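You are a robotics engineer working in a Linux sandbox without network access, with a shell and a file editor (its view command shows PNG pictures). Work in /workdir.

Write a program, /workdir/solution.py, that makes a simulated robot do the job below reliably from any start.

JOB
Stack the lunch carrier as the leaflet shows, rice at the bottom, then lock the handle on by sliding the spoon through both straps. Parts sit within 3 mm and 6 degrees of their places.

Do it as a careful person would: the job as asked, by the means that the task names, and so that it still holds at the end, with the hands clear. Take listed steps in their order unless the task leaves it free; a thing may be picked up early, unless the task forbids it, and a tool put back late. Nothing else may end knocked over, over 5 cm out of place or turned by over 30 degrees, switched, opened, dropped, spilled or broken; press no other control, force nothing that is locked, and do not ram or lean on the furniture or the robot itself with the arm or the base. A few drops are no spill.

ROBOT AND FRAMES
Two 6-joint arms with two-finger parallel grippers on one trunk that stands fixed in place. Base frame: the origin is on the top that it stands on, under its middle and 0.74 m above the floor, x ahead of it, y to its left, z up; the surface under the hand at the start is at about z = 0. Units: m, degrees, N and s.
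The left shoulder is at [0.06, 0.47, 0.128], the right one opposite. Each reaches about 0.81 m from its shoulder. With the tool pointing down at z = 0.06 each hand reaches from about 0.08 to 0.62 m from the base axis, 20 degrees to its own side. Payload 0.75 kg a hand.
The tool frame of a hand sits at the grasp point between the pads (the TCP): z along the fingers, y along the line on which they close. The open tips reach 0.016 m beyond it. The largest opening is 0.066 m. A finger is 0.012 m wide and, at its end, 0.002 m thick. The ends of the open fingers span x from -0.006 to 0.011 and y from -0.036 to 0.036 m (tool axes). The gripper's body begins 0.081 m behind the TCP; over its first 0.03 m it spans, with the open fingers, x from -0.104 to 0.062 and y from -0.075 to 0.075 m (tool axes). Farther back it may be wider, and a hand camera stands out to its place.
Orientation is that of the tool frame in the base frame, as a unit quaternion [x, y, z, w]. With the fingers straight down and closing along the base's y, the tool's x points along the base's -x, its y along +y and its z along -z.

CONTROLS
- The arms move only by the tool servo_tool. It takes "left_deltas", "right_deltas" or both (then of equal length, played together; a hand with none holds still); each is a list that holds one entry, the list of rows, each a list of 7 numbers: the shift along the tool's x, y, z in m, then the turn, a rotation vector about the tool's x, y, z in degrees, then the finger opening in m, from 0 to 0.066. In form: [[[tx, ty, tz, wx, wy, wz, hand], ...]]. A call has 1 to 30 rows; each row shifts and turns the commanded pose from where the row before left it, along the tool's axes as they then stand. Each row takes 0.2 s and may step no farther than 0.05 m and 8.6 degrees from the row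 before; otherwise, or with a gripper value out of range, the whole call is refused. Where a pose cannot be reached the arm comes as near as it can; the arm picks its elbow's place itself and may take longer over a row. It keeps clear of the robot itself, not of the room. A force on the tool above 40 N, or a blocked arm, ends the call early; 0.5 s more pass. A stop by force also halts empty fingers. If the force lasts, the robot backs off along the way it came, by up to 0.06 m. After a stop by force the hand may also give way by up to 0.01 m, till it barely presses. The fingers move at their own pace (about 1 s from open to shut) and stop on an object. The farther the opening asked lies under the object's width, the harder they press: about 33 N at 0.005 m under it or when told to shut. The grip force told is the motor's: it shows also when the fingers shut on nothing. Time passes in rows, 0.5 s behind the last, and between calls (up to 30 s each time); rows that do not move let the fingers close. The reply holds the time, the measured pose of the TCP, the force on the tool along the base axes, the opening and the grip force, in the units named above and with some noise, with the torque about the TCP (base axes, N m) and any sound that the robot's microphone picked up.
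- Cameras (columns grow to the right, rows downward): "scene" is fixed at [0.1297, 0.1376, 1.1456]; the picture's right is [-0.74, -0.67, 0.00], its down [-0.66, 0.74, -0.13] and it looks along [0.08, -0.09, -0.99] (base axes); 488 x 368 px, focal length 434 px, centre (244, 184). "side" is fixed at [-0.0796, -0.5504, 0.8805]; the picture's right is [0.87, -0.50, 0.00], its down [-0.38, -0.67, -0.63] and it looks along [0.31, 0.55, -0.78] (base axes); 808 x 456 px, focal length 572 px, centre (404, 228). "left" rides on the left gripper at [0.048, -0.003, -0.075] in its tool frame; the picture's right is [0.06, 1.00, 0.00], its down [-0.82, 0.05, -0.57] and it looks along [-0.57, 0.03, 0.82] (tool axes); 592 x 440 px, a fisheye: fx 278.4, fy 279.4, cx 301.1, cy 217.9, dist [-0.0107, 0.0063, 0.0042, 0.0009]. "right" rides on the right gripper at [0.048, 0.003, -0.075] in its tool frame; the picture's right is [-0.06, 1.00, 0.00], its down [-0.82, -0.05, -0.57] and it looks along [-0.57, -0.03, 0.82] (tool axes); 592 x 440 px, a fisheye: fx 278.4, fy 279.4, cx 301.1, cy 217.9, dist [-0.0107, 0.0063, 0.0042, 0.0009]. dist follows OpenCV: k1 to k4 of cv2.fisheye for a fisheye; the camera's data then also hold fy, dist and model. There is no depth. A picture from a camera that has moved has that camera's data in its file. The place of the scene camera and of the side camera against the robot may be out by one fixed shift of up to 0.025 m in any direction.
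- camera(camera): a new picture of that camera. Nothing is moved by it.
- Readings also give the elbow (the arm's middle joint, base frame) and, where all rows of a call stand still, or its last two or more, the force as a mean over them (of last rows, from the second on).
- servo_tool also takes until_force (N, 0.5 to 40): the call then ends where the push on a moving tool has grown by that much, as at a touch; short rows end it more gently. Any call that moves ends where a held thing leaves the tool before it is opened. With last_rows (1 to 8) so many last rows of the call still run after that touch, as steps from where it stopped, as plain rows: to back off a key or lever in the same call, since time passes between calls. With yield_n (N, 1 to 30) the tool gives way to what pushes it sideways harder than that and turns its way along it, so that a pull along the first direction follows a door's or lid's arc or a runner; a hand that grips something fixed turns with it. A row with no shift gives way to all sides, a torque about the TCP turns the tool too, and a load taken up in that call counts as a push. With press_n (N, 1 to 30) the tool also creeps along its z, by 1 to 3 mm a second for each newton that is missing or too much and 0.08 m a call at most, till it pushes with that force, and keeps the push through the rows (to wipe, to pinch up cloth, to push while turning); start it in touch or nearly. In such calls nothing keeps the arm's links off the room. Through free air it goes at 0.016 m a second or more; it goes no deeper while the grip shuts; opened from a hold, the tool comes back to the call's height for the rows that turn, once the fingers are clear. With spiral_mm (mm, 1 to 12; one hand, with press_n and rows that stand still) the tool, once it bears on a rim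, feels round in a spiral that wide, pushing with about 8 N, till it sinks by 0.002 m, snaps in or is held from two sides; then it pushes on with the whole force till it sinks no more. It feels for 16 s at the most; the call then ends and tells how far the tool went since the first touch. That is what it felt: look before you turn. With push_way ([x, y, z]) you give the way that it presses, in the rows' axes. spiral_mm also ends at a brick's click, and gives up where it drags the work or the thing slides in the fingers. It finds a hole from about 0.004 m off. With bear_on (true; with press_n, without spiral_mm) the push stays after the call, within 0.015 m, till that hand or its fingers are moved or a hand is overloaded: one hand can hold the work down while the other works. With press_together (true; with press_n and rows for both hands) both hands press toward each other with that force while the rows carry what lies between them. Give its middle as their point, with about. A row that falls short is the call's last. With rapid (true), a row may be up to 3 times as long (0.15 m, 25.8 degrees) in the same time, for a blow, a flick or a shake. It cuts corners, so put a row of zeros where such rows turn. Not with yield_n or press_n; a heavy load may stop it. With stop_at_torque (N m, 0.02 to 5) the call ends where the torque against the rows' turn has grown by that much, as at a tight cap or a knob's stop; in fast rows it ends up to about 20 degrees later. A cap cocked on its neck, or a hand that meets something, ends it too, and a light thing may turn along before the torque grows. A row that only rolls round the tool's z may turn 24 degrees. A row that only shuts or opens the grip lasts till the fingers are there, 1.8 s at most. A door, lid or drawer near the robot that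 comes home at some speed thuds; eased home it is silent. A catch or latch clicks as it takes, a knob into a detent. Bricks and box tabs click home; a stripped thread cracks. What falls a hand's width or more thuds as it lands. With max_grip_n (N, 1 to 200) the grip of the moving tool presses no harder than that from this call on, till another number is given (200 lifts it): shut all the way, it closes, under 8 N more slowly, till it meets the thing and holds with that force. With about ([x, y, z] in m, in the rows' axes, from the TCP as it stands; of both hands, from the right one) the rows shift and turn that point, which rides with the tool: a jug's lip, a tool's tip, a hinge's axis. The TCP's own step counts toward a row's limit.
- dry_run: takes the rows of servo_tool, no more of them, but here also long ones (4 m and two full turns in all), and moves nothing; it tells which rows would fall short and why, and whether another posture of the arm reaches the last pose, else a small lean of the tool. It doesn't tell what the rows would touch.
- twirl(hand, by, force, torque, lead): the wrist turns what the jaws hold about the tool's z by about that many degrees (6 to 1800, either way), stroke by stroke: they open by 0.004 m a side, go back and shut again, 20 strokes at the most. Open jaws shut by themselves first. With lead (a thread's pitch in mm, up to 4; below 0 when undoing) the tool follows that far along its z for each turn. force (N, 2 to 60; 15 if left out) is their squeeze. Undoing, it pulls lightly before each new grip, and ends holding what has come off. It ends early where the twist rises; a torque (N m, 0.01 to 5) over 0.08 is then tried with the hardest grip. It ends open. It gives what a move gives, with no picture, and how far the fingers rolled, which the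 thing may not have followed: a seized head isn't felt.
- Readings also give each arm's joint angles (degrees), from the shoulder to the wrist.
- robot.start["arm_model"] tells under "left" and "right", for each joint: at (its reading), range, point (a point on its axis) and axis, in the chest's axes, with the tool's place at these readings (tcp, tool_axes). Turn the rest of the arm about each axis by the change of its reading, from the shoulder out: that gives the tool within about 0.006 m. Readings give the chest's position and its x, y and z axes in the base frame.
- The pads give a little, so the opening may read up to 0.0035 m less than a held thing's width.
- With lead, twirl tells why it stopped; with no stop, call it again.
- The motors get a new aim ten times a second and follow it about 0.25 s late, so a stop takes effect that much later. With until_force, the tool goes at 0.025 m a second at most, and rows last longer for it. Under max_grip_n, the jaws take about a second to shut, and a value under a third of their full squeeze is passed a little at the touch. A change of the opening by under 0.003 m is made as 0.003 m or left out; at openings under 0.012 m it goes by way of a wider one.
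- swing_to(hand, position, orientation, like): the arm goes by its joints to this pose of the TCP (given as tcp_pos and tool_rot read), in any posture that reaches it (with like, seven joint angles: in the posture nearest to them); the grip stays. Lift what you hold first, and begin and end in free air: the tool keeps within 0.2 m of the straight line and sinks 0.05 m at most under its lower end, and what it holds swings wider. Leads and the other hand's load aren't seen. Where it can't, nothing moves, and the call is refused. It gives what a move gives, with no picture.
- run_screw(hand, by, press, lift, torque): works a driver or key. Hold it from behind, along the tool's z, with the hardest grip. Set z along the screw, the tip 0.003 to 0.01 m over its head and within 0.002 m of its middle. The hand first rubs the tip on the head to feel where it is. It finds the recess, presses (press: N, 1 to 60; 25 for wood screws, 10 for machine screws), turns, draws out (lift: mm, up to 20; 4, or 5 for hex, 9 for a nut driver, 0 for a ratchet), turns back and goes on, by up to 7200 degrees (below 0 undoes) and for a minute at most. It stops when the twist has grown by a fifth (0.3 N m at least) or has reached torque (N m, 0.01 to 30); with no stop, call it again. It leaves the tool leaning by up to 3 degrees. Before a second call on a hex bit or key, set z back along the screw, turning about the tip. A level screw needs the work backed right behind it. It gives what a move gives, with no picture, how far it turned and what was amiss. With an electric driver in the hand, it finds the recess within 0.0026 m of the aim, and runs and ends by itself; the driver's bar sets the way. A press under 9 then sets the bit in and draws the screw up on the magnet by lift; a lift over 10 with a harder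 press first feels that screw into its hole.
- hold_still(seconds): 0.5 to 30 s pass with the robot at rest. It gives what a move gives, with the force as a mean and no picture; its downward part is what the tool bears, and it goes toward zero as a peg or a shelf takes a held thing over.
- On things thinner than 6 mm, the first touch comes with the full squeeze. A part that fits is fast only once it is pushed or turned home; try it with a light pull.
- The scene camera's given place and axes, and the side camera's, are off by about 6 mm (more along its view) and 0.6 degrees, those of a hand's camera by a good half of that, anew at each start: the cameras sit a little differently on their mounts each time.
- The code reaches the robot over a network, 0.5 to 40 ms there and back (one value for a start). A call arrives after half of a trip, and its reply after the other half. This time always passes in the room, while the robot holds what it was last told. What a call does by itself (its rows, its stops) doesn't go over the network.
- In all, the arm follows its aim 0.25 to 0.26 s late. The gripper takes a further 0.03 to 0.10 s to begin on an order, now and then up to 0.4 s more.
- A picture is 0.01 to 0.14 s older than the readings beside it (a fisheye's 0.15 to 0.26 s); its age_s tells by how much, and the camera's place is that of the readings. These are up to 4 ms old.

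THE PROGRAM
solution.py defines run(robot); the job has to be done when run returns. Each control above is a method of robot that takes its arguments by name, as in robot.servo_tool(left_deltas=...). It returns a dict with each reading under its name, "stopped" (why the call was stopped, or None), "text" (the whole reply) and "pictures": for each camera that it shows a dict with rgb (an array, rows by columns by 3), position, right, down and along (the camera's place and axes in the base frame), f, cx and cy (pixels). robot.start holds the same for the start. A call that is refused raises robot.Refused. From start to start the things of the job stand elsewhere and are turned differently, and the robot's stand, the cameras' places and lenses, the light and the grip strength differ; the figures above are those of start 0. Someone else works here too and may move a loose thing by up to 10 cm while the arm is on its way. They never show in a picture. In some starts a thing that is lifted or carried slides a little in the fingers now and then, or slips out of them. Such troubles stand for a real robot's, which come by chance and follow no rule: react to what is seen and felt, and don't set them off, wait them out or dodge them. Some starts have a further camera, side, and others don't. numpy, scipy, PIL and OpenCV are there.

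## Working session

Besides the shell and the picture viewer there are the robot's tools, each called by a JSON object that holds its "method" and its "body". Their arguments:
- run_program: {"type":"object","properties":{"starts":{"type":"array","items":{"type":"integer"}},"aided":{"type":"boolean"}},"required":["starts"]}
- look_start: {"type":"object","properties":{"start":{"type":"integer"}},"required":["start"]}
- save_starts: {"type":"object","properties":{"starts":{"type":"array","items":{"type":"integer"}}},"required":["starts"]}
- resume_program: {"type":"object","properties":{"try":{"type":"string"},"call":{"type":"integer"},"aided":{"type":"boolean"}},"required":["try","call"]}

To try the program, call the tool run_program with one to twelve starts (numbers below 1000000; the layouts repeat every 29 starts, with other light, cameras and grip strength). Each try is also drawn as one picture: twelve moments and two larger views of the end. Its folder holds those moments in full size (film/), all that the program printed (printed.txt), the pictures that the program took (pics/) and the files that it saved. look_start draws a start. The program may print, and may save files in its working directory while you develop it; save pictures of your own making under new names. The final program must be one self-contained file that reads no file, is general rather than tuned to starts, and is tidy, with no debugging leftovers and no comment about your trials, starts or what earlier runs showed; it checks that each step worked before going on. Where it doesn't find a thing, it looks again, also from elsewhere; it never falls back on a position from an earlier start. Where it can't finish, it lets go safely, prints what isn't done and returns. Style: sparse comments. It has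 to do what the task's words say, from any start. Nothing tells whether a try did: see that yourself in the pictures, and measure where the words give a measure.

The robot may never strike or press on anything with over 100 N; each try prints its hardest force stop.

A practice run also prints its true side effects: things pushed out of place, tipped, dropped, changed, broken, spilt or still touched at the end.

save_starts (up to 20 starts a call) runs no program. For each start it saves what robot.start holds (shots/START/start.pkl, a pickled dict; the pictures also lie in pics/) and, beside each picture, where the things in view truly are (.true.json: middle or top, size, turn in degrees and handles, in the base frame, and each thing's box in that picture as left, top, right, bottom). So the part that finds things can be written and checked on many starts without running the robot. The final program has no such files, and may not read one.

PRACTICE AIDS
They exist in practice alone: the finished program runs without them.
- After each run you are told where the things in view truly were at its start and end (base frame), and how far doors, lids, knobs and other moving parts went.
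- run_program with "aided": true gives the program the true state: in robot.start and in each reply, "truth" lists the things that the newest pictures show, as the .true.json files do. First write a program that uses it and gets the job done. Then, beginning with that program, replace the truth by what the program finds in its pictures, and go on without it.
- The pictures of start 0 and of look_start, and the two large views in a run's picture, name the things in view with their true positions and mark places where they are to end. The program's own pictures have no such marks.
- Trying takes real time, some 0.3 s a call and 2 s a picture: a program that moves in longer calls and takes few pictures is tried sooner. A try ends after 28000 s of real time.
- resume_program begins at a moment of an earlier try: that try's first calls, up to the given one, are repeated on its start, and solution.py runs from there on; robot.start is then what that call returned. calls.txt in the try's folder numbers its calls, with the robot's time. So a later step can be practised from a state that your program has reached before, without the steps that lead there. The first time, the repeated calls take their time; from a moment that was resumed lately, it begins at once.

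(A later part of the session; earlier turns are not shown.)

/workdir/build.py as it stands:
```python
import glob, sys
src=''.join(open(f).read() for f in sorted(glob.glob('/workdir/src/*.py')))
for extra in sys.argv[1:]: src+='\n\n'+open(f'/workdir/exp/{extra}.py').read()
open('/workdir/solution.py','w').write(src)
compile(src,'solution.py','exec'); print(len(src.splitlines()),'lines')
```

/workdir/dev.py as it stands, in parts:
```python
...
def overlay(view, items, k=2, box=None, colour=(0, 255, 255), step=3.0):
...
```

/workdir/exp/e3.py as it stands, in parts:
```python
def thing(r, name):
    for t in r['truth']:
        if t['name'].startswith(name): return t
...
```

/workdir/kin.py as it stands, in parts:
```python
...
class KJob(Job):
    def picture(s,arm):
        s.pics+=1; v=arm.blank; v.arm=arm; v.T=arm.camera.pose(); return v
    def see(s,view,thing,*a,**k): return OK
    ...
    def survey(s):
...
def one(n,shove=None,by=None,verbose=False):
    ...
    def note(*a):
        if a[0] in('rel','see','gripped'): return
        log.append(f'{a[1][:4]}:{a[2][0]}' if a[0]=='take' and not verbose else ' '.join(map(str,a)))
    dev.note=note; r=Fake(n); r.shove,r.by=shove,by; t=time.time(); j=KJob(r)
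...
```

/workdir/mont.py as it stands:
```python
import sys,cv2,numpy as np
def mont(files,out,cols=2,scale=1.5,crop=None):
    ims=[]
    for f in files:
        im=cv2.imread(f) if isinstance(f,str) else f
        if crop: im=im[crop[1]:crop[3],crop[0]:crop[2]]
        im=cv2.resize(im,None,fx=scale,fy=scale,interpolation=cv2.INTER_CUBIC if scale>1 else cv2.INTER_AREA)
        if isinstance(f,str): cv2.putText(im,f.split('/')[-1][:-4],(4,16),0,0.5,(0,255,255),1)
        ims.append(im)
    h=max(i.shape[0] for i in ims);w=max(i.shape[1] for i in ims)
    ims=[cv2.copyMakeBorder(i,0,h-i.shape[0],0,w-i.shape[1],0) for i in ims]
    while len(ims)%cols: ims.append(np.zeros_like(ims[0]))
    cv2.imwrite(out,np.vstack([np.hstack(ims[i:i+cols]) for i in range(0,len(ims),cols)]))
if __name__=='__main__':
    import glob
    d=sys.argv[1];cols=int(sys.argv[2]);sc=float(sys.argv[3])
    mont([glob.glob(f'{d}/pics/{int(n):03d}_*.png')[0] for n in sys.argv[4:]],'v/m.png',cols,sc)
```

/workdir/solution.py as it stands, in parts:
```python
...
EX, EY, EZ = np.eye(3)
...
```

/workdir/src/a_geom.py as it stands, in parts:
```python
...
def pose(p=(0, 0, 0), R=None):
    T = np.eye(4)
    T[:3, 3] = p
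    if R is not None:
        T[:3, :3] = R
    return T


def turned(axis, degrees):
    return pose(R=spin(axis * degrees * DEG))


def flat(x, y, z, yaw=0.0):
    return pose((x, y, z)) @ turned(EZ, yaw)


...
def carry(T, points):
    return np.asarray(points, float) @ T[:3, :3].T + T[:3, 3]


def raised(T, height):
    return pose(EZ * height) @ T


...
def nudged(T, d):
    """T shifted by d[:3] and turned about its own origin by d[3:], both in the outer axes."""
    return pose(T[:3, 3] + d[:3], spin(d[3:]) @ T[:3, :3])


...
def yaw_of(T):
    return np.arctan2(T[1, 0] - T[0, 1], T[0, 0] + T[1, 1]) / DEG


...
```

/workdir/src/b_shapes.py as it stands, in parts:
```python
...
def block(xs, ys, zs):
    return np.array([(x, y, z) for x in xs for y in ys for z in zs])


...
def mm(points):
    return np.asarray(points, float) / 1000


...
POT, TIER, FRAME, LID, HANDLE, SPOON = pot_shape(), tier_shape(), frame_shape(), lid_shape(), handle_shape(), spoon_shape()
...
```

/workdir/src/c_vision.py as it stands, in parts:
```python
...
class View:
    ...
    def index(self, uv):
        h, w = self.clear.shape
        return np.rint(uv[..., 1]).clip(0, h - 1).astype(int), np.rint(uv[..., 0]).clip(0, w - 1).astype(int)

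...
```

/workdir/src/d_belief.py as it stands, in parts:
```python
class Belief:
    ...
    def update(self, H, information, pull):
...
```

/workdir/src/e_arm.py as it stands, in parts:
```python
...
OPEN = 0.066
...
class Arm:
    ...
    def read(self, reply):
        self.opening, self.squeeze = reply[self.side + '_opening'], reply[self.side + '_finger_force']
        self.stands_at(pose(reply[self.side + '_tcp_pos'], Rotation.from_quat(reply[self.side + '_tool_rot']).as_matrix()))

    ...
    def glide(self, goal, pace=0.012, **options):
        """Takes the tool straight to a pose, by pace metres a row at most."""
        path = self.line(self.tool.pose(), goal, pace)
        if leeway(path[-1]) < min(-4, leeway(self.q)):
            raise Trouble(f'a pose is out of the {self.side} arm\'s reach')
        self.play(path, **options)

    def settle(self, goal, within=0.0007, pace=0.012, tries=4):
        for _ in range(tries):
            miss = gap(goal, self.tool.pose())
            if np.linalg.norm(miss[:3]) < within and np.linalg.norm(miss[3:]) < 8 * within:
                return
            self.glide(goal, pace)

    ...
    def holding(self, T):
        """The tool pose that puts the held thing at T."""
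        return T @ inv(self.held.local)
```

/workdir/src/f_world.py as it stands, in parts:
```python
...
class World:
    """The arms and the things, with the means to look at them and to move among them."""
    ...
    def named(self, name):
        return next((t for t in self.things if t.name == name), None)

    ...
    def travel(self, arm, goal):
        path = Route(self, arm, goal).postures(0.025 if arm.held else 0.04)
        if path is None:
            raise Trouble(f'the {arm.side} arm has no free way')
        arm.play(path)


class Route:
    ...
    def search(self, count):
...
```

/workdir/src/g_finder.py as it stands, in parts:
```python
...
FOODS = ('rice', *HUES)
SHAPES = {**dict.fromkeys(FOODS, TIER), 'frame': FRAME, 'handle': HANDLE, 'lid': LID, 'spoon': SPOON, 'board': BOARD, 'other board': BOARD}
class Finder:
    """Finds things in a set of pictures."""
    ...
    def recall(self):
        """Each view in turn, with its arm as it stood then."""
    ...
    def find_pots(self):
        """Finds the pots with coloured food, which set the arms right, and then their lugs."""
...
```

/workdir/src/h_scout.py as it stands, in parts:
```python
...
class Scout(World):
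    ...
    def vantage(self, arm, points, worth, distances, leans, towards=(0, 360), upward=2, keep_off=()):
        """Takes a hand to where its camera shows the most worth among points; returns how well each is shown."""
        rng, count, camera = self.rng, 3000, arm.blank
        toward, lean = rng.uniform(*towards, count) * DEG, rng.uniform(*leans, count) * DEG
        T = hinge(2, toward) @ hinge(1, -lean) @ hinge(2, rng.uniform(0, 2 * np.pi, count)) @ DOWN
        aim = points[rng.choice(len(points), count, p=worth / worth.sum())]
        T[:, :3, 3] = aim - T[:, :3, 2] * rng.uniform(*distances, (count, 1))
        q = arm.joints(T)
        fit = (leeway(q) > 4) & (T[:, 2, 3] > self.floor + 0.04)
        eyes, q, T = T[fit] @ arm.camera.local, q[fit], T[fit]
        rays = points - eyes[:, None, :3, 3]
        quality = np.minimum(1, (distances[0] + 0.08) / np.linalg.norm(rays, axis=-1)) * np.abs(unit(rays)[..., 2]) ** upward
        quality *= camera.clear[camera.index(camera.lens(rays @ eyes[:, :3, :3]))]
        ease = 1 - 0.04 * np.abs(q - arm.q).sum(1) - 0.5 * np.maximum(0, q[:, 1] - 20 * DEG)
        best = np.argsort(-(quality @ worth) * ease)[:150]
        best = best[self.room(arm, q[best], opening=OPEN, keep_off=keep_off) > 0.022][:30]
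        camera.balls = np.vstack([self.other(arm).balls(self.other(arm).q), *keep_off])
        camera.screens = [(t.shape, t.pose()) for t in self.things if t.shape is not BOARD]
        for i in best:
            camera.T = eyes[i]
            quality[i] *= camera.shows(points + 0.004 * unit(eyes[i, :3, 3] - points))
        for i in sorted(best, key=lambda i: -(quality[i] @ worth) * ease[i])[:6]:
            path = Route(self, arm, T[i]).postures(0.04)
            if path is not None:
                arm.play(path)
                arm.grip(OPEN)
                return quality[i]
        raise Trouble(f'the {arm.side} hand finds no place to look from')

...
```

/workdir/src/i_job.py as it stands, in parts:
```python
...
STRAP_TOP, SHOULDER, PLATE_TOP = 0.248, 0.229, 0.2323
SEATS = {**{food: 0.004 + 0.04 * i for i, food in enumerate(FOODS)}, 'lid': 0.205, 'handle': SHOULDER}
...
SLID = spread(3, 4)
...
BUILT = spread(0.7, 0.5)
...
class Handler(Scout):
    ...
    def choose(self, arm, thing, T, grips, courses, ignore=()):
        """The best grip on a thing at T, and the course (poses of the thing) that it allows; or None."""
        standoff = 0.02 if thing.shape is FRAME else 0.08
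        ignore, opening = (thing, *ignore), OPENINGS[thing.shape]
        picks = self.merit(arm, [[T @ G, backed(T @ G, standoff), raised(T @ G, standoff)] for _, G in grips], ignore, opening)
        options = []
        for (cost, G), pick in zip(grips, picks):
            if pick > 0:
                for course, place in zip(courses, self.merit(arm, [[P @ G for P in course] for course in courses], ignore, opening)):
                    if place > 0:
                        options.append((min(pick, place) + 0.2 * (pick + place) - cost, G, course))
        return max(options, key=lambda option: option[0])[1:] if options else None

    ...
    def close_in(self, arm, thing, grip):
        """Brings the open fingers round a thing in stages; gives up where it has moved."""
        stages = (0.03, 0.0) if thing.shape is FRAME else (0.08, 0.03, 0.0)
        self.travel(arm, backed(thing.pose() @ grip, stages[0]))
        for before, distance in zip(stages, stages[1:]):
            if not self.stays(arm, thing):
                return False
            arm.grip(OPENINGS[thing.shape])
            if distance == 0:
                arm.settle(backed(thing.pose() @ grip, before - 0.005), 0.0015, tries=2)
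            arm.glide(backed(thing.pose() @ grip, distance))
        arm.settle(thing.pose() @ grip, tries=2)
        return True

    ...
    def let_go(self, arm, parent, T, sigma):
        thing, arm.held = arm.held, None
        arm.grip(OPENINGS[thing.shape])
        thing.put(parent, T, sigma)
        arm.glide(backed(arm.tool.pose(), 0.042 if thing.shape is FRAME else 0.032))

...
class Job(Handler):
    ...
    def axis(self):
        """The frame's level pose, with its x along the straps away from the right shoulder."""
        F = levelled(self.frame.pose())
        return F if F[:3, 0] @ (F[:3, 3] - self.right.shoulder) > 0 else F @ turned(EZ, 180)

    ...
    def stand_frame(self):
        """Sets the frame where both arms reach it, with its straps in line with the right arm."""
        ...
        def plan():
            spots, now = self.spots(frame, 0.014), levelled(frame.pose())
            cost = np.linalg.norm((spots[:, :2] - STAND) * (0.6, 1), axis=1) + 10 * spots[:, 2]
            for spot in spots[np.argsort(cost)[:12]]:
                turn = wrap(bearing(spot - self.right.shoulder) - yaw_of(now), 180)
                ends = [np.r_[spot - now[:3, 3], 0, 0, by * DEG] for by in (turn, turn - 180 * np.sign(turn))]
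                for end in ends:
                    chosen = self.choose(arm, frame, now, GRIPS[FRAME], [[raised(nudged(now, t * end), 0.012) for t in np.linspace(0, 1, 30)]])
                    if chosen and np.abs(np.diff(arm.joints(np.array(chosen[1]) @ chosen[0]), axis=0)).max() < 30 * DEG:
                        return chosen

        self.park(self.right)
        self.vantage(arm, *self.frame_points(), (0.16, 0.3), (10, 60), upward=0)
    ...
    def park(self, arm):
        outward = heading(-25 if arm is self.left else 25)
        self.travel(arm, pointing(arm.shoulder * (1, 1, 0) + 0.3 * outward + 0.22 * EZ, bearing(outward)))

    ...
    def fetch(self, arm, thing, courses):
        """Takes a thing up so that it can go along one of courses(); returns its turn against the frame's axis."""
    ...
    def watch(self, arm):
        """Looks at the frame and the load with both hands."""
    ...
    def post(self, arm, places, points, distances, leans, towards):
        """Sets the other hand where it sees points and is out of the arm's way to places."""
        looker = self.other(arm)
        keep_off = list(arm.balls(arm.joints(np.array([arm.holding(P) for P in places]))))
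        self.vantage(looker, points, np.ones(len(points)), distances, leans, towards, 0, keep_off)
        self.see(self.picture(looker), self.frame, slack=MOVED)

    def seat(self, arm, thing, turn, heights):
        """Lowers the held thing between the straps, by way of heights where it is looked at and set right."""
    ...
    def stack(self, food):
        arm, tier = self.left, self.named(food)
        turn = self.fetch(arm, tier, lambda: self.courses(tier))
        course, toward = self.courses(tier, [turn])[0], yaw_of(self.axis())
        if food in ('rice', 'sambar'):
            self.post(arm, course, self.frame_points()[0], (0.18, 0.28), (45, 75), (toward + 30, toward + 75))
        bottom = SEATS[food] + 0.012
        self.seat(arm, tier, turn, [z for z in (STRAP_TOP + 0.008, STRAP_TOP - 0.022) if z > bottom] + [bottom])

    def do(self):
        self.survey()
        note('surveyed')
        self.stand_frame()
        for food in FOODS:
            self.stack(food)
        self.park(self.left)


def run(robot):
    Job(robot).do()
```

```bash
cd /workdir && export OMP_NUM_THREADS=1 OPENBLAS_NUM_THREADS=1 && python - <<'E'
s=open('src/i_job.py').read()
s=s.replace("standoff = 0.02 if thing.shape is FRAME else 0.08","standoff = 0.062 if thing.shape is FRAME else 0.08")
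s=s.replace("stages = (0.03, 0.0) if thing.shape is FRAME else (0.08, 0.03, 0.0)","stages = (0.062 if thing.shape is FRAME else 0.08, 0.04 if thing.shape is FRAME else 0.03, 0.0)")
s=s.replace("0.042 if thing.shape is FRAME else 0.032","0.055 if thing.shape is FRAME else 0.032")
s=s.replace("for t in np.linspace(0, 1, 30)]])","for t in np.linspace(0, 1, 30)] + [raised(nudged(now, end), 0.055)]])")
s=s.replace("                        return chosen\n\n        self.park(self.right)","                        return chosen[0], chosen[1][:-1]\n\n        self.park(self.right)")
open('src/i_job.py','w').write(s)
E
(python kin.py 7 11 12 13 14 15 17 18 19 > v/a.txt 2>&1 &  python kin.py 20 21 22 23 24 25 26 27 28 > v/b.txt 2>&1; wait); cat v/a.txt v/b.txt
```

```text
7 ok 11s rows267s pics67 [0.28 0.04] noway fram:l rice:l samb:l koot:l bean:l beet:l
11 ok 8s rows286s pics67 [0.28 0.04] fram:l rice:l samb:l koot:l bean:l beet:l
12 ok 11s rows273s pics67 [0.28 0.04] fram:l rice:l samb:l slow5 koot:l bean:l beet:l
13 ok 8s rows269s pics67 [0.29 0.04] fram:l rice:l samb:l koot:l bean:l beet:l
14 ok 10s rows315s pics72 [0.28 0.05] fram:l rice:l tight11 samb:r samb:l koot:l bean:l beet:l
15 ok 12s rows333s pics72 [0.28 0.04] fram:l rice:l samb:r samb:l koot:l bean:l beet:l
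17 ok 9s rows277s pics67 [0.28 0.05] fram:l rice:l samb:l koot:l bean:l beet:l
18 ok 8s rows286s pics67 [0.27 0.04] fram:l rice:l samb:l koot:l bean:l beet:l
19 ok 12s rows275s pics67 [0.28 0.04] fram:l rice:l samb:l slow4 koot:l bean:l beet:l
20 ok 7s rows283s pics67 [0.28 0.06] fram:l rice:l samb:l koot:l bean:l beet:l
21 ok 8s rows294s pics67 [0.28 0.04] fram:l rice:l samb:l koot:l bean:l beet:l
22 ok 11s rows325s pics72 [0.28 0.04] fram:l rice:l samb:l koot:l koot:l bean:l beet:l
23 ok 10s rows328s pics72 [0.28 0.04] fram:l rice:l samb:r samb:l koot:l bean:l beet:l
24 ok 9s rows275s pics67 [0.28 0.04] fram:l rice:l samb:l koot:l bean:l beet:l
25 ok 12s rows273s pics67 [0.28 0.04] fram:l rice:l samb:l koot:l bean:l slow4 beet:l
26 ok 9s rows318s pics72 [0.28 0.05] fram:l rice:l tight11 samb:r samb:l koot:l bean:l beet:l
27 ok 12s rows340s pics72 [0.28 0.04] fram:l rice:l samb:r samb:l koot:l bean:l beet:l
28 ok 10s rows334s pics72 [0.28 0.04] fram:l rice:l samb:r samb:l koot:l bean:l beet:l
```

```bash
cd /workdir && export OMP_NUM_THREADS=1 OPENBLAS_NUM_THREADS=1 && python - <<'E'
s=open('src/i_job.py').read()
old=s[s.index("    def do(self):"):s.index("def run(robot)")]
new='''    def watch_top(self, places):
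        top, toward = carry(self.axis(), mm(block((-70, -59, 0, 59, 70), (-15, 15), (230, 245)))), yaw_of(self.axis())
        self.post(self.right, places, top, (0.09, 0.15), (30, 55), (toward - 115, toward - 65))

    def cover(self):
        lid = self.named('lid')
        turn = self.fetch(self.right, lid, lambda: self.courses(lid, range(0, 360, 20)))
        self.watch_top(self.courses(lid, [turn])[0])
        self.seat(self.right, lid, turn, (STRAP_TOP + 0.008, SEATS['lid'] + 0.01))

    def fit_handle(self):
        handle = self.named('handle')
        turn = self.fetch(self.right, handle, lambda: self.courses(handle))
        self.watch_top(self.courses(handle, [turn])[0])
        self.seat(self.right, handle, turn, (STRAP_TOP + 0.01, STRAP_TOP + 0.004, STRAP_TOP - 0.008))

    def spoon_at(self, tip, above=0.0, dip=0.0):
        """The spoon with its tip that far along the straps' line and that far above the handle's plate."""
        return self.axis() @ flat(tip, 0, PLATE_TOP + above, 180) @ turned(EY, -dip) @ pose(EX * 0.1008)

    def lock(self):
        arm, spoon = self.right, self.named('spoon')

        def courses():
            return [[self.spoon_at(tip, 0.004) for tip in (-0.1, 0.0, 0.078)]]

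        self.fetch(arm, spoon, courses)
        self.watch_top(courses()[0])
        self.travel(arm, arm.holding(self.spoon_at(-0.1, 0.008)))
        stages = ((-0.1, 0.008, 0.0), (-0.08, 0.006, 1.0), (-0.066, 0.003, 1.0), (-0.066, 0.0, 1.0), (-0.048, 0.0, 0.7), (0.0, 0.0, 0.5),
                  (0.048, 0.0, 0.4), (0.068, 0.0, 0.3), (0.078, 0.0, 0.0))
        for stage in stages:
            arm.glide(arm.holding(self.spoon_at(*stage)), 0.004)
            self.watch(arm)
            arm.settle(arm.holding(self.spoon_at(*stage)), 0.0005, 0.004)
        self.watch(arm)
        self.let_go(arm, self.frame, self.spoon_at(0.078), 2 * BUILT)
        self.see(self.picture(self.left), spoon, slack=SLID)
        note('rel', spoon, self.frame)

    def do(self):
        self.survey()
        note('surveyed')
        self.stand_frame()
        for food in FOODS:
            self.stack(food)
        self.park(self.left)
        self.cover()
        self.fit_handle()
        self.lock()
        for arm in self.arms:
            self.park(arm)


'''
s=s.replace(old,new)
s=s.replace("        if food in ('rice', 'sambar'):\n            self.post(","        if food in ('rice', 'sambar') or self.right.parked:\n            self.post(")
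s=s.replace(" or self.right.parked","")
open('src/i_job.py','w').write(s)
s=open('kin.py').read()
s=s.replace("f'{a[1][:4]}:{a[2][0]}'","f'{a[1][:4]}:{a[2][0]}'")
open('kin.py','w').write(s)
E
(python kin.py 0 1 2 6 > v/a.txt 2>&1 &  python kin.py 16 20 22 28 > v/b.txt 2>&1; wait); cat v/a.txt v/b.txt
```

```text
0 ok 11s rows417s pics116 [0.28 0.04] fram:l rice:l samb:l koot:l bean:l beet:l lid:r hand:r spoo:r
1 FAIL Trouble('the left hand finds no place to look from') cover>watch_top>post>vantage 9s rows290s pics70 [0.28 0.04] fram:l rice:l samb:l koot:l bean:l beet:l lid:r
2 ok 18s rows451s pics121 [0.28 0.04] noway fram:l rice:l samb:r samb:l koot:l bean:l beet:l lid:r hand:r spoo:r
6 ok 14s rows468s pics121 [0.28 0.04] fram:l rice:l samb:r samb:l koot:l bean:l beet:l lid:r hand:r spoo:r
16 ok 11s rows427s pics116 [0.24 0.09] fram:l rice:l samb:l koot:l bean:l beet:l lid:r hand:r spoo:r
20 ok 10s rows419s pics116 [0.28 0.06] fram:l rice:l samb:l koot:l bean:l beet:l lid:r hand:r spoo:r
22 ok 14s rows453s pics121 [0.28 0.04] fram:l rice:l samb:l koot:l koot:l bean:l beet:l lid:r hand:r spoo:r
28 ok 13s rows464s pics121 [0.28 0.04] fram:l rice:l samb:r samb:l koot:l bean:l beet:l lid:r hand:r spoo:r
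```

```bash
cd /workdir && export OMP_NUM_THREADS=1 OPENBLAS_NUM_THREADS=1 && python - <<'E'
s=open('src/h_scout.py').read()
s=s.replace("best = np.argsort(-(quality @ worth) * ease)[:150]","best = np.argsort(-(quality @ worth) * ease)[:900]")
open('src/h_scout.py','w').write(s)
E
python kin.py 1 3 && python build.py rec log
```

```text
1 ok 11s rows420s pics116 [0.28 0.04] fram:l rice:l samb:l koot:l bean:l beet:l lid:r hand:r spoo:r
3 ok 12s rows429s pics116 [0.28 0.04] fram:l rice:l samb:l koot:l bean:l beet:l lid:r hand:r spoo:r
1528 lines
```

{"method": "run_program", "body": {"starts": [0,6], "aided": true}}

```text
start 0: the program ran to its end; ended at 753 s after 485 calls; force stops 0; side effects: none; picture: runs/009_start0/film.png
truly, at the start (base frame, m): carrier frame middle [0.329, 0.071, 0.124], turned 164.0 degrees; rice tier middle [0.426, 0.239, 0.031], turned 81.0 degrees; sambar tier middle [0.259, -0.103, 0.031], turned -88.0 degrees; kootu tier middle [0.222, 0.424, 0.031], turned -69.0 degrees; beans tier middle [0.23, 0.256, 0.031], turned -76.0 degrees; beetroot tier middle [0.488, 0.444, 0.03], turned -153.0 degrees; carrier lid middle [0.235, -0.318, 0.02], turned 113.0 degrees; carrier handle middle [0.372, -0.109, 0.037], turned -88.0 degrees; locking spoon middle [0.444, -0.214, 0.019], turned -88.0 degrees; lunch carrier leaflet middle [0.641, 0.128, 0.133], turned -91.0 degrees; draining board middle [0.347, 0.343, 0.004], turned -90.0 degrees; draining board middle [0.334, -0.18, 0.01], turned -88.0 degrees
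truly, at the end (base frame, m): carrier frame middle [0.275, 0.037, 0.124], turned -115.0 degrees; rice tier middle [0.276, 0.036, 0.027], turned 65.0 degrees; sambar tier middle [0.275, 0.037, 0.067], turned -116.0 degrees; kootu tier middle [0.275, 0.036, 0.107], turned 65.0 degrees; beans tier middle [0.275, 0.035, 0.147], turned 65.0 degrees; beetroot tier middle [0.275, 0.036, 0.187], turned -115.0 degrees; carrier lid middle [0.276, 0.036, 0.216], turned 18.0 degrees; carrier handle middle [0.278, 0.037, 0.258], turned -115.0 degrees; locking spoon middle [0.266, 0.018, 0.231], turned -115.0 degrees; draining board middle [0.347, 0.343, 0.004], turned -90.0 degrees; draining board middle [0.334, -0.18, 0.01], turned -88.0 degrees; lunch carrier leaflet middle [0.641, 0.128, 0.133], turned -91.0 degrees

start 6: the program ran to its end; ended at 143 s after 55 calls; force stops 0; side effects: none; picture: runs/009_start6/film.png
truly, at the start (base frame, m): carrier frame middle [0.31, 0.08, 0.124], turned -90.0 degrees; rice tier middle [0.421, 0.28, 0.031], turned -97.0 degrees; sambar tier middle [0.232, -0.139, 0.031], turned -172.0 degrees; kootu tier middle [0.239, 0.486, 0.031], turned 148.0 degrees; beans tier middle [0.287, 0.284, 0.031], turned 70.0 degrees; beetroot tier middle [0.45, 0.462, 0.031], turned 19.0 degrees; carrier lid middle [0.322, -0.334, 0.02], turned 78.0 degrees; carrier handle middle [0.417, -0.051, 0.037], turned -177.0 degrees; locking spoon middle [0.456, -0.234, 0.019], turned -89.0 degrees; draining board middle [0.347, -0.199, 0.01], turned -89.0 degrees; lunch carrier leaflet middle [0.636, 0.146, 0.133], turned -88.0 degrees; draining board middle [0.359, 0.368, 0.004], turned -97.0 degrees
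truly, at the end (base frame, m): carrier frame middle [0.31, 0.08, 0.124], turned -90.0 degrees; rice tier middle [0.421, 0.28, 0.031], turned -97.0 degrees; sambar tier middle [0.232, -0.139, 0.031], turned -172.0 degrees; kootu tier middle [0.239, 0.486, 0.031], turned 148.0 degrees; beans tier middle [0.287, 0.284, 0.031], turned 70.0 degrees; beetroot tier middle [0.45, 0.462, 0.031], turned 19.0 degrees; carrier lid middle [0.322, -0.334, 0.02], turned 78.0 degrees; carrier handle middle [0.417, -0.051, 0.037], turned -177.0 degrees; locking spoon middle [0.456, -0.234, 0.019], turned -89.0 degrees; draining board middle [0.359, 0.368, 0.004], turned -97.0 degrees; draining board middle [0.347, -0.199, 0.01], turned -89.0 degrees
Traceback (most recent call last):
  File "solution.py", line 1526, in run
    try: _run(REC[0])
         ~~~~^^^^^^^^
  File "solution.py", line 1466, in run
    Job(robot).do()
    ~~~~~~~~~~~~~^^
  File "solution.py", line 1452, in do
    self.survey()
    ~~~~~~~~~~~^^
  File "solution.py", line 1118, in survey
    raise Trouble('not found: ' + ', '.join(missing))
<run_path>.Trouble: not found: handle
```

```bash
cd /workdir && grep -v "^  [lr]#" runs/009_start0/log.txt | sed -n '/surveyed/,$p' | awk '/REL (rice|sambar|kootu|beans|beet)/{l=$0; next} {if(l)print l; l=""; print}' | cut -c1-150; grep -c JUMP runs/009_start0/log.txt; grep search runs/009_start6/log.txt
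```

```text
[20 33s] surveyed
[23 74s] take frame left q [-43.  24.  62. -27.  79.  66.]
[32 91s] gripped 0.0027
[42 111s] take rice left q [ -36.   12.  109.    1.   57. -116.]
[54 132s] gripped 0.0031
[103 198s] REL rice est [-0.5,0.3,26.1] y-0.1 t0.3 true [0.5,1.3,27.0] y0 t0 frame t0 err[2.0,3.0]
[103 198s] take sambar left q [ -75.   44.   55.   -4.   70. -152.]
[114 216s] gripped 0.002
[163 286s] REL sambar est [-1.4,-1.2,66.5] y-1.3 t0.5 true [0.0,0.0,67.0] y-1 t0 frame t0 err[3.0,2.0]
[163 286s] take kootu left q [-16. -14. 141.  10.  57.  49.]
[175 307s] gripped 0.0031
[215 362s] REL kootu est [-0.0,-0.9,106.5] y-0.0 t0.4 true [0.9,0.4,107.0] y0 t0 frame t0 err[3.0,2.0]
[215 362s] take beans left q [-44.  -2. 127.   1.  52.  33.]
[227 384s] gripped 0.0031
[263 435s] REL beans est [1.1,-0.7,146.7] y-0.1 t0.7 true [1.8,0.8,147.0] y0 t0 frame t0 err[3.0,2.0]
[263 435s] take beetroot left q [  3.  21.  94.   1.  71. -22.]
[274 455s] gripped 0.0031
[301 494s] REL beetroot est [0.0,-1.1,186.7] y-0.3 t0.3 true [0.9,0.4,187.0] y0 t0 frame t0 err[3.0,3.0]
[302 500s] take lid right q [ 18.  -1. 138.  27.  61.  49.]
[311 517s] gripped 0.0203
[321 540s] REL lid est [-0.7,-2.8,253.4] y20.7 t2.6 true [-1.4,-1.8,252.0] y-46 t2 frame t0 err[3.0,3.0]
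[327 546s] REL lid est [-0.3,-5.6,260.7] y20.5 t1.0 true [-0.1,-4.5,260.0] y-46 t1 frame t0 err[3.0,3.0]
[333 551s] REL lid est [-0.6,1.0,273.8] y20.5 t0.6 true [-1.3,2.7,273.0] y-46 t1 frame t0 err[3.0,3.0]
[340 559s] REL lid est [-0.1,0.0,230.8] y19.9 t0.5 true [0.5,1.3,230.0] y-47 t1 frame t0 err[3.0,3.0]
[343 562s] REL lid est [0.6,0.8,217.6] y20.4 t1.5 true [0.5,1.3,217.0] y-47 t1 frame t0 err[3.0,3.0]
[346 567s] REL lid est [0.9,1.2,217.1] y20.0 t0.4 true [0.5,1.3,216.0] y-47 t0 frame t0 err[3.0,3.0]
[346 567s] take handle right q [ 40.  20. 100.  31.  48.  16.]
[358 591s] gripped 0.0113
[365 603s] REL handle est [0.9,-3.7,281.4] y1.0 t0.8 true [-0.1,-2.2,281.0] y1 t1 frame t0 err[3.0,3.0]
[371 608s] REL handle est [-0.3,-1.0,284.0] y0.1 t0.3 true [-0.9,-0.4,285.0] y0 t1 frame t0 err[3.0,3.0]
[375 611s] REL handle est [0.1,0.2,286.3] y-0.0 t0.2 true [-1.3,0.5,287.0] y0 t0 frame t0 err[3.0,3.0]
[378 613s] REL handle est [0.5,-1.2,280.5] y0.2 t0.4 true [-0.5,-1.3,281.0] y0 t1 frame t0 err[3.0,3.0]
[384 619s] REL handle est [-0.3,0.1,279.7] y0.1 t0.2 true [-1.3,0.5,280.0] y0 t0 frame t0 err[3.0,3.0]
[387 622s] REL handle est [-0.8,1.4,272.5] y-0.5 t0.1 true [-1.8,1.4,273.0] y0 t0 frame t0 err[3.0,3.0]
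[393 627s] REL handle est [0.2,0.3,269.9] y0.0 t0.1 true [-0.4,0.9,270.0] y0 t0 frame t0 err[3.0,3.0]
[396 631s] REL handle est [0.3,0.4,257.6] y0.1 t0.3 true [-0.4,0.9,258.0] y0 t0 frame t0 err[3.0,3.0]
[399 636s] REL handle est [-0.3,-0.0,258.0] y0.3 t0.3 true [-1.3,0.5,258.0] y0 t0 frame t0 err[3.0,3.0]
[399 636s] take spoon right q [ 26.  22.  98.  -3.  60. -66.]
[411 656s] gripped 0.0277
[419 668s] REL spoon est [202.0,-3.4,240.8] y0.7 t2.1 true [200.8,-2.4,241.0] y1 t8 frame t0 err[3.0,3.0]
[426 677s] REL spoon est [181.4,-0.1,240.2] y-0.1 t9.9 true [180.3,1.3,240.0] y1 t10 frame t0 err[3.0,3.0]
[433 687s] REL spoon est [167.0,-0.1,235.0] y0.0 t1.4 true [166.0,1.3,235.0] y1 t1 frame t0 err[2.0,3.0]
[440 694s] REL spoon est [166.2,0.6,233.1] y0.1 t0.9 true [165.1,0.9,233.0] y0 t1 frame t0 err[2.0,3.0]
[447 701s] REL spoon est [148.9,0.9,234.7] y0.1 t0.6 true [147.2,1.3,235.0] y0 t2 frame t0 err[2.0,3.0]
[454 711s] REL spoon est [100.4,-0.9,232.4] y0.3 t0.4 true [98.4,-0.5,233.0] y1 t1 frame t0 err[2.0,3.0]
[461 722s] REL spoon est [52.7,-1.0,232.9] y0.3 t0.5 true [51.4,-1.4,233.0] y0 t1 frame t0 err[2.0,3.0]
[468 730s] REL spoon est [32.8,1.2,232.5] y0.4 t0.2 true [31.4,1.4,232.0] y0 t1 frame t0 err[2.0,3.0]
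[474 736s] REL spoon est [22.7,-0.4,233.1] y0.2 t0.3 true [21.9,0.3,233.0] y0 t0 frame t0 err[2.0,3.0]
[480 741s] REL spoon est [22.3,-0.8,233.6] y0.1 t0.6 true [21.4,-1.0,234.0] y0 t0 frame t0 err[2.0,3.0]
[483 745s] REL spoon est [22.7,0.1,231.1] y-0.0 t1.4 true [21.0,-0.1,231.0] y0 t4 frame t0 err[2.0,3.0]
[485 753s] end real 965 cpu 108
2
[20 28s] search frame [0.55,0.15,0.13]
[20 28s] search rice [0.48,0.16]
[20 28s] search handle [0.15,0.13,0.1]
[20 28s] search lid [0.43]
[20 28s] search spoon [0.18,0.17,0.16]
[20 28s] search board [0.7,0.62,0.38]
[20 28s] search other board [0.62,0.38,0.24]
[29 78s] search handle [0.13,0.08,0.07]
[29 78s] search spoon [0.62,0.18,0.17]
[38 104s] search handle [0.09,0.08,0.07]
[47 126s] search handle [0.1,0.09,0.08]
[55 143s] search handle [0.12,0.11,0.1]
```

View /workdir/runs/009_start0/film.png

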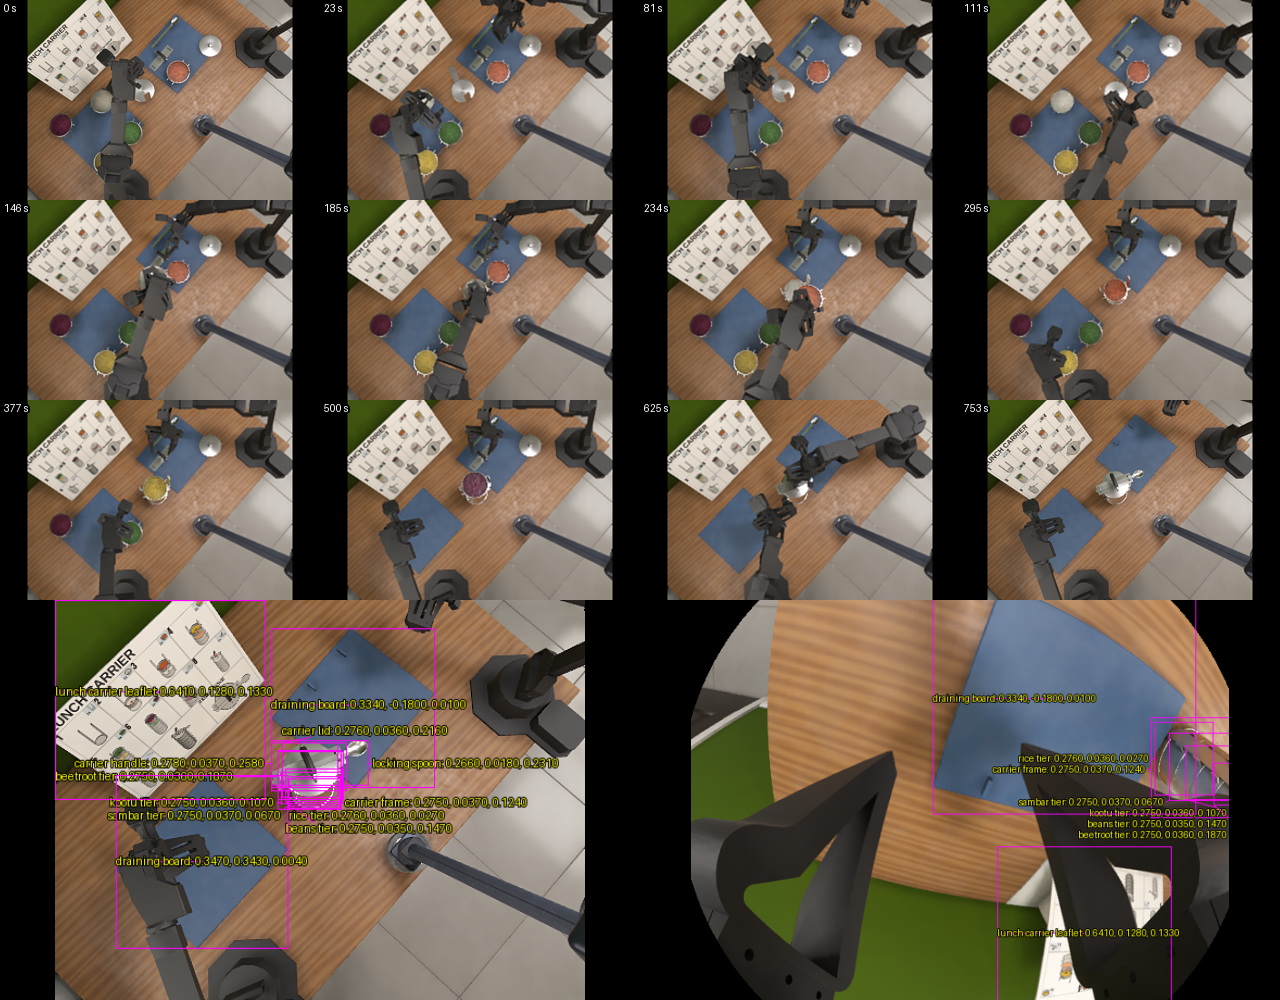

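```bash
cd /workdir && ls runs/009_start0 | grep fit_ | tail -22 | tr '\n' ' '; ls runs/009_start0/pics | grep png | tail -4 | tr '\n' ' '; python - <<'E'
from mont import mont
import glob,cv2
d='runs/009_start0/'
ps=sorted(glob.glob(d+'pics/*left.png'))
mont([cv2.resize(cv2.imread(ps[-1]),None,fx=2,fy=2,interpolation=cv2.INTER_CUBIC),sorted(glob.glob(d+'fit_*'))[-1],d+'fit_418.jpg',d+'fit_419.jpg'],'v/m.png',2,0.8)
E
sed -n '/take spoon/,$p' runs/009_start0/log.txt | grep "#" | grep spoon | tr '\n' '|' | sed 's/spoon//g;s/  */ /g'
```

```text
fit_415.jpg fit_418.jpg fit_419.jpg fit_425.jpg fit_426.jpg fit_432.jpg fit_433.jpg fit_439.jpg fit_440.jpg fit_446.jpg fit_447.jpg fit_453.jpg fit_454.jpg fit_460.jpg fit_461.jpg fit_467.jpg fit_468.jpg fit_473.jpg fit_474.jpg fit_479.jpg fit_480.jpg fit_483.jpg 519_right.png 524_left.png 525_right.png 528_left.png  r#402 s0.73 e163 u1 d1.0/1.5| r#405 s0.69 e196 u1 d0.5/1.6| r#413 s0.65 e228 u2 d1.7/3.8| l#418 s0.37 e66 u6 d2.5/1.5| r#419 s0.45 e182 u1 d0.5/1.0| l#425 s0.52 e95 u5 d0.9/8.8 JUMP| r#426 s0.40 e225 u1 d0.8/1.1| l#432 s0.48 e91 u1 d0.6/0.6| r#433 s0.60 e224 u2 d0.8/0.8| l#439 s0.53 e85 u0 d0.2/0.4| r#440 s0.59 e224 u3 d0.8/0.4| l#446 s0.49 e114 u1 d0.1/0.5| r#447 s0.58 e208 u2 d0.5/0.3| l#453 s0.42 e165 u1 d0.3/0.5| r#454 s0.52 e200 u1 d0.1/0.4| l#460 s0.54 e211 u1 d0.4/0.5| r#461 s0.44 e209 u1 d0.3/0.3| l#467 s0.46 e205 u2 d0.6/0.5| r#468 s0.37 e193 u2 d0.5/0.3| l#473 s0.57 e235 u1 d0.3/0.6| r#474 s0.38 e184 u1 d0.4/0.1| l#479 s0.56 e235 u1 d0.4/0.4| r#480 s0.39 e184 u1 d0.4/0.2| l#483 s0.51 e235 u3 d1.1/1.6|
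```

View /workdir/v/m.png

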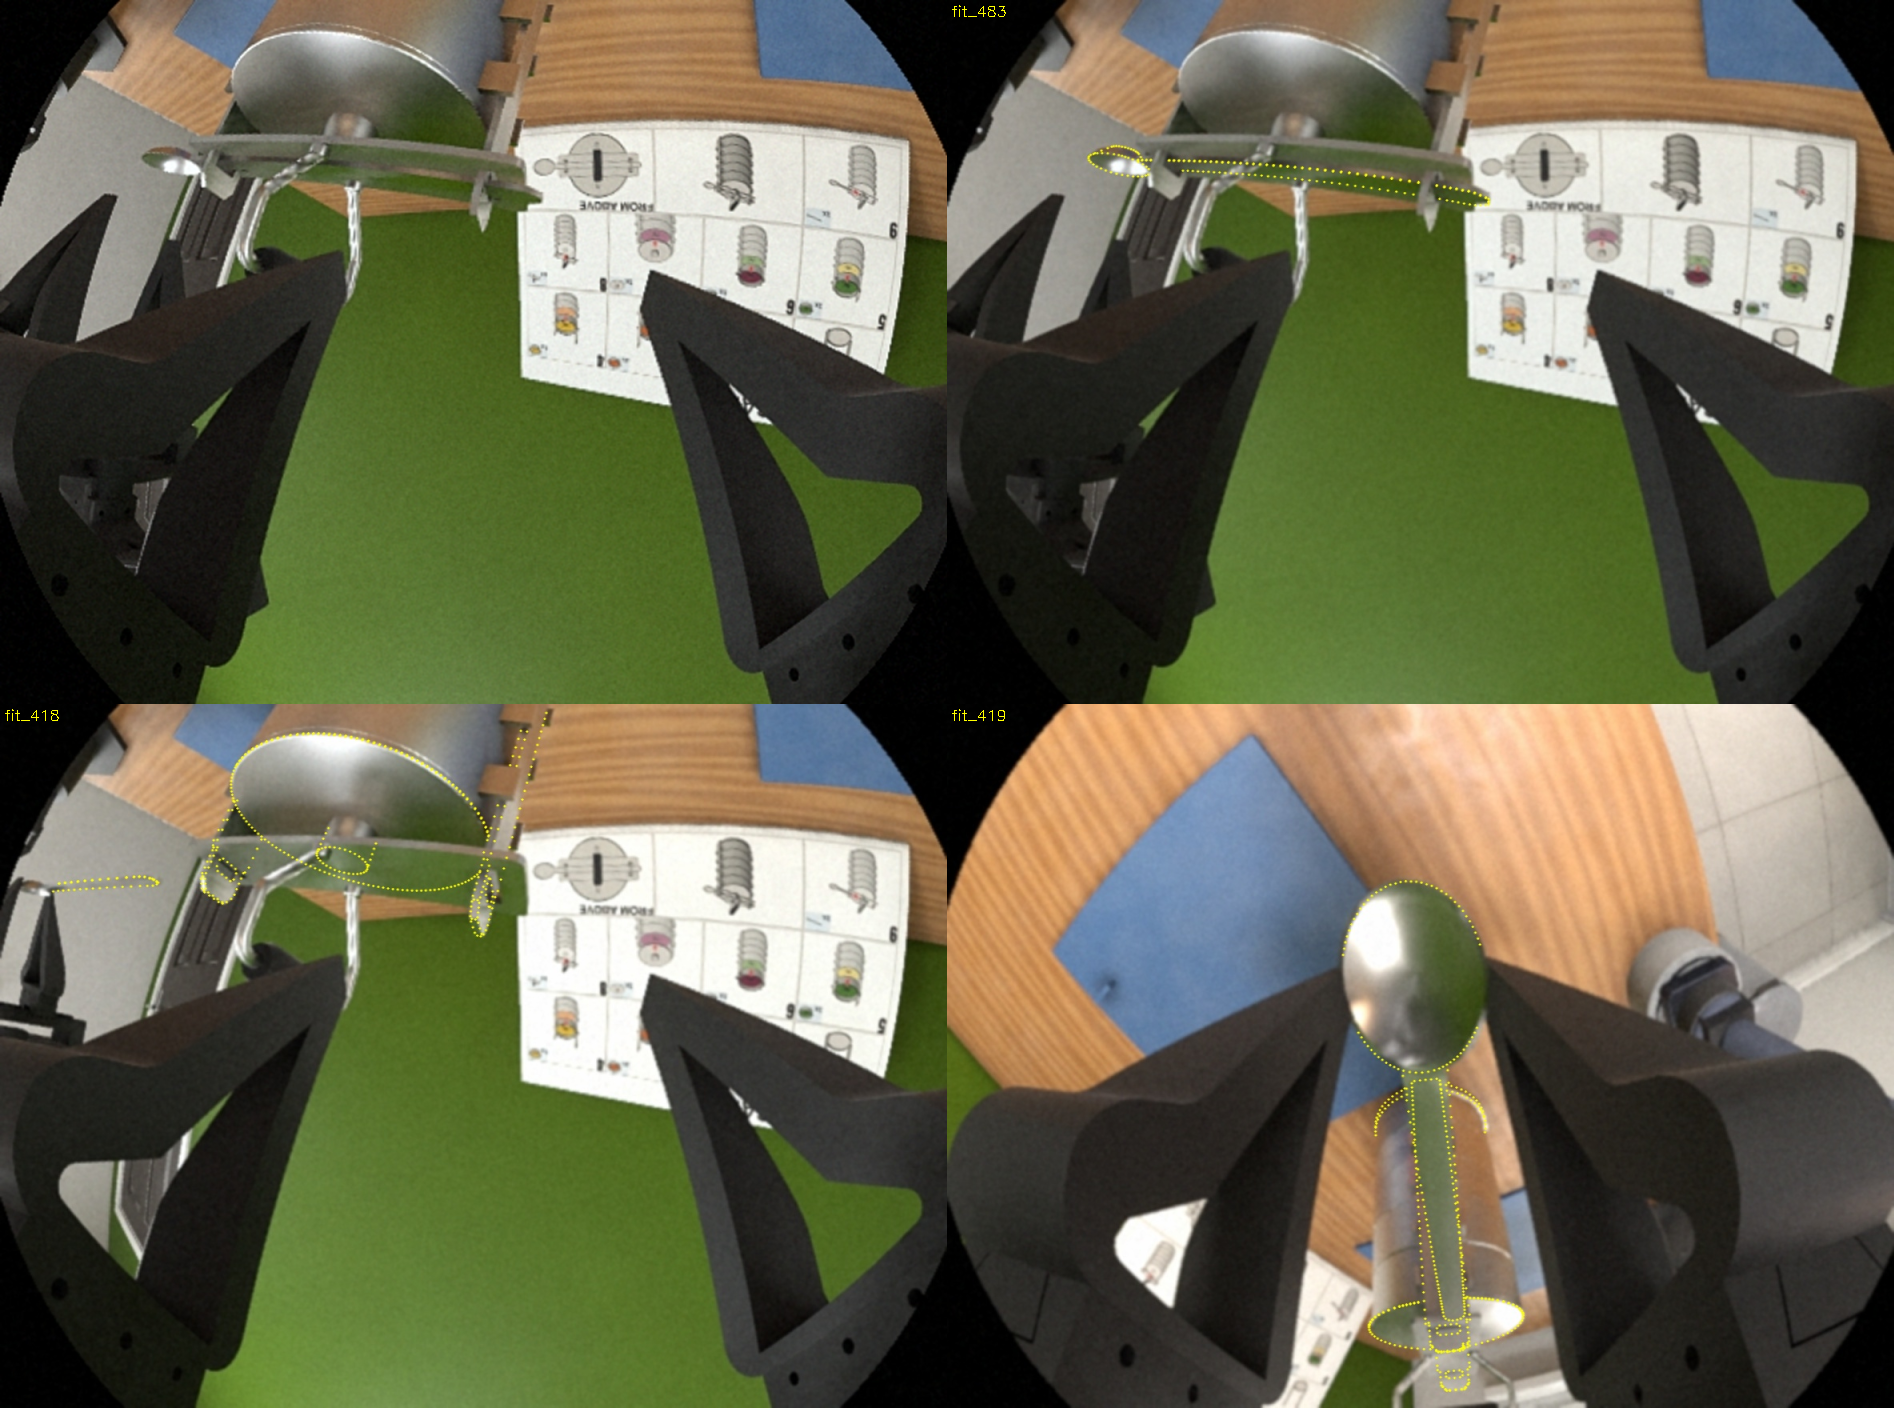

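```bash
cd /workdir && export OMP_NUM_THREADS=1 OPENBLAS_NUM_THREADS=1 && df -h . | tail -1 && cat runs/009_start6/pics/$(ls runs/009_start6/pics | grep json | sed -n 6p) | tr -d ' \n' | cut -c1-500 && cat >> dev.py <<'E'
class Pics:
    """offline stand-in that serves a run's pictures in order"""
    Refused = RuntimeError
    def __init__(s, d):
        s.d = f'/workdir/runs/{d}'; n = int(d.split('start')[1].split('_')[0]) % 29
        s.start = pickle.load(open(f'/workdir/shots/{n}/start.pkl', 'rb'))
        s.files = [f for f in sorted(glob.glob(s.d + '/pics/*.png'), key=lambda f: int(f.split('/')[-1].split('_')[0])) if '/000_' not in f]; s.k = 0
        for c in ('left', 'right'):
            p = s.start['pictures'][c] = s.load(f'{s.d}/pics/000_{c}.png')
        try: s.start.update(pickle.load(open(s.d + '/start.pkl', 'rb')))
        except FileNotFoundError: pass
    def load(s, f):
        p = json.load(open(f[:-4] + '.json')); p['rgb'] = cv2.imread(f)[..., ::-1].copy(); return p
    def camera(s, camera): s.k += 1; return {'pictures': {camera: s.load(s.files[s.k - 1])}}
    def views(s, w, n):
        for a in w.arms: a.asked = OPEN
        return [w.picture(w.left if 'left' in s.files[s.k] else w.right) for _ in range(n)]
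E
cat > t18.py <<'E'
from dev import *
import dev
dev.note=lambda *a: a[0]=='search' and print(*a)
r=Pics(sys.argv[1]); w=World(r); views=r.views(w,int(sys.argv[2])); F=Finder(w,views); F.find_pots()
for n in ('frame',*SHAPES):
    if not w.named(n): F.search(n)
mont([overlay(v,[(t.shape,t.pose()) for t in w.things if not setattr(v,'screens',[])],1,step=5) for v in F.recall()],'v/m.png',4,0.7)
E
python t18.py 009_start6 12
```

```text
/dev/vda        252G  2.2G   79G   3% /
{"position":[0.2801,0.3472,0.4152],"right":[0.0685,0.9807,-0.1831],"down":[0.9186,0.0095,0.3953],"along":[0.3894,-0.1953,-0.9001],"f":278.4,"cx":301.1,"cy":217.9,"fy":279.4,"dist":[-0.0107,0.0063,0.0042,0.0009],"model":"fisheye","age_s":0.209}
search frame [0.54, 0.14, 0.14]
search rice [0.49]
search handle [0.12, 0.12, 0.08]
search lid [0.45]
search spoon [0.62, 0.18, 0.17]
search board [0.65, 0.6, 0.3]
search other board [0.6, 0.3, 0.22]
```

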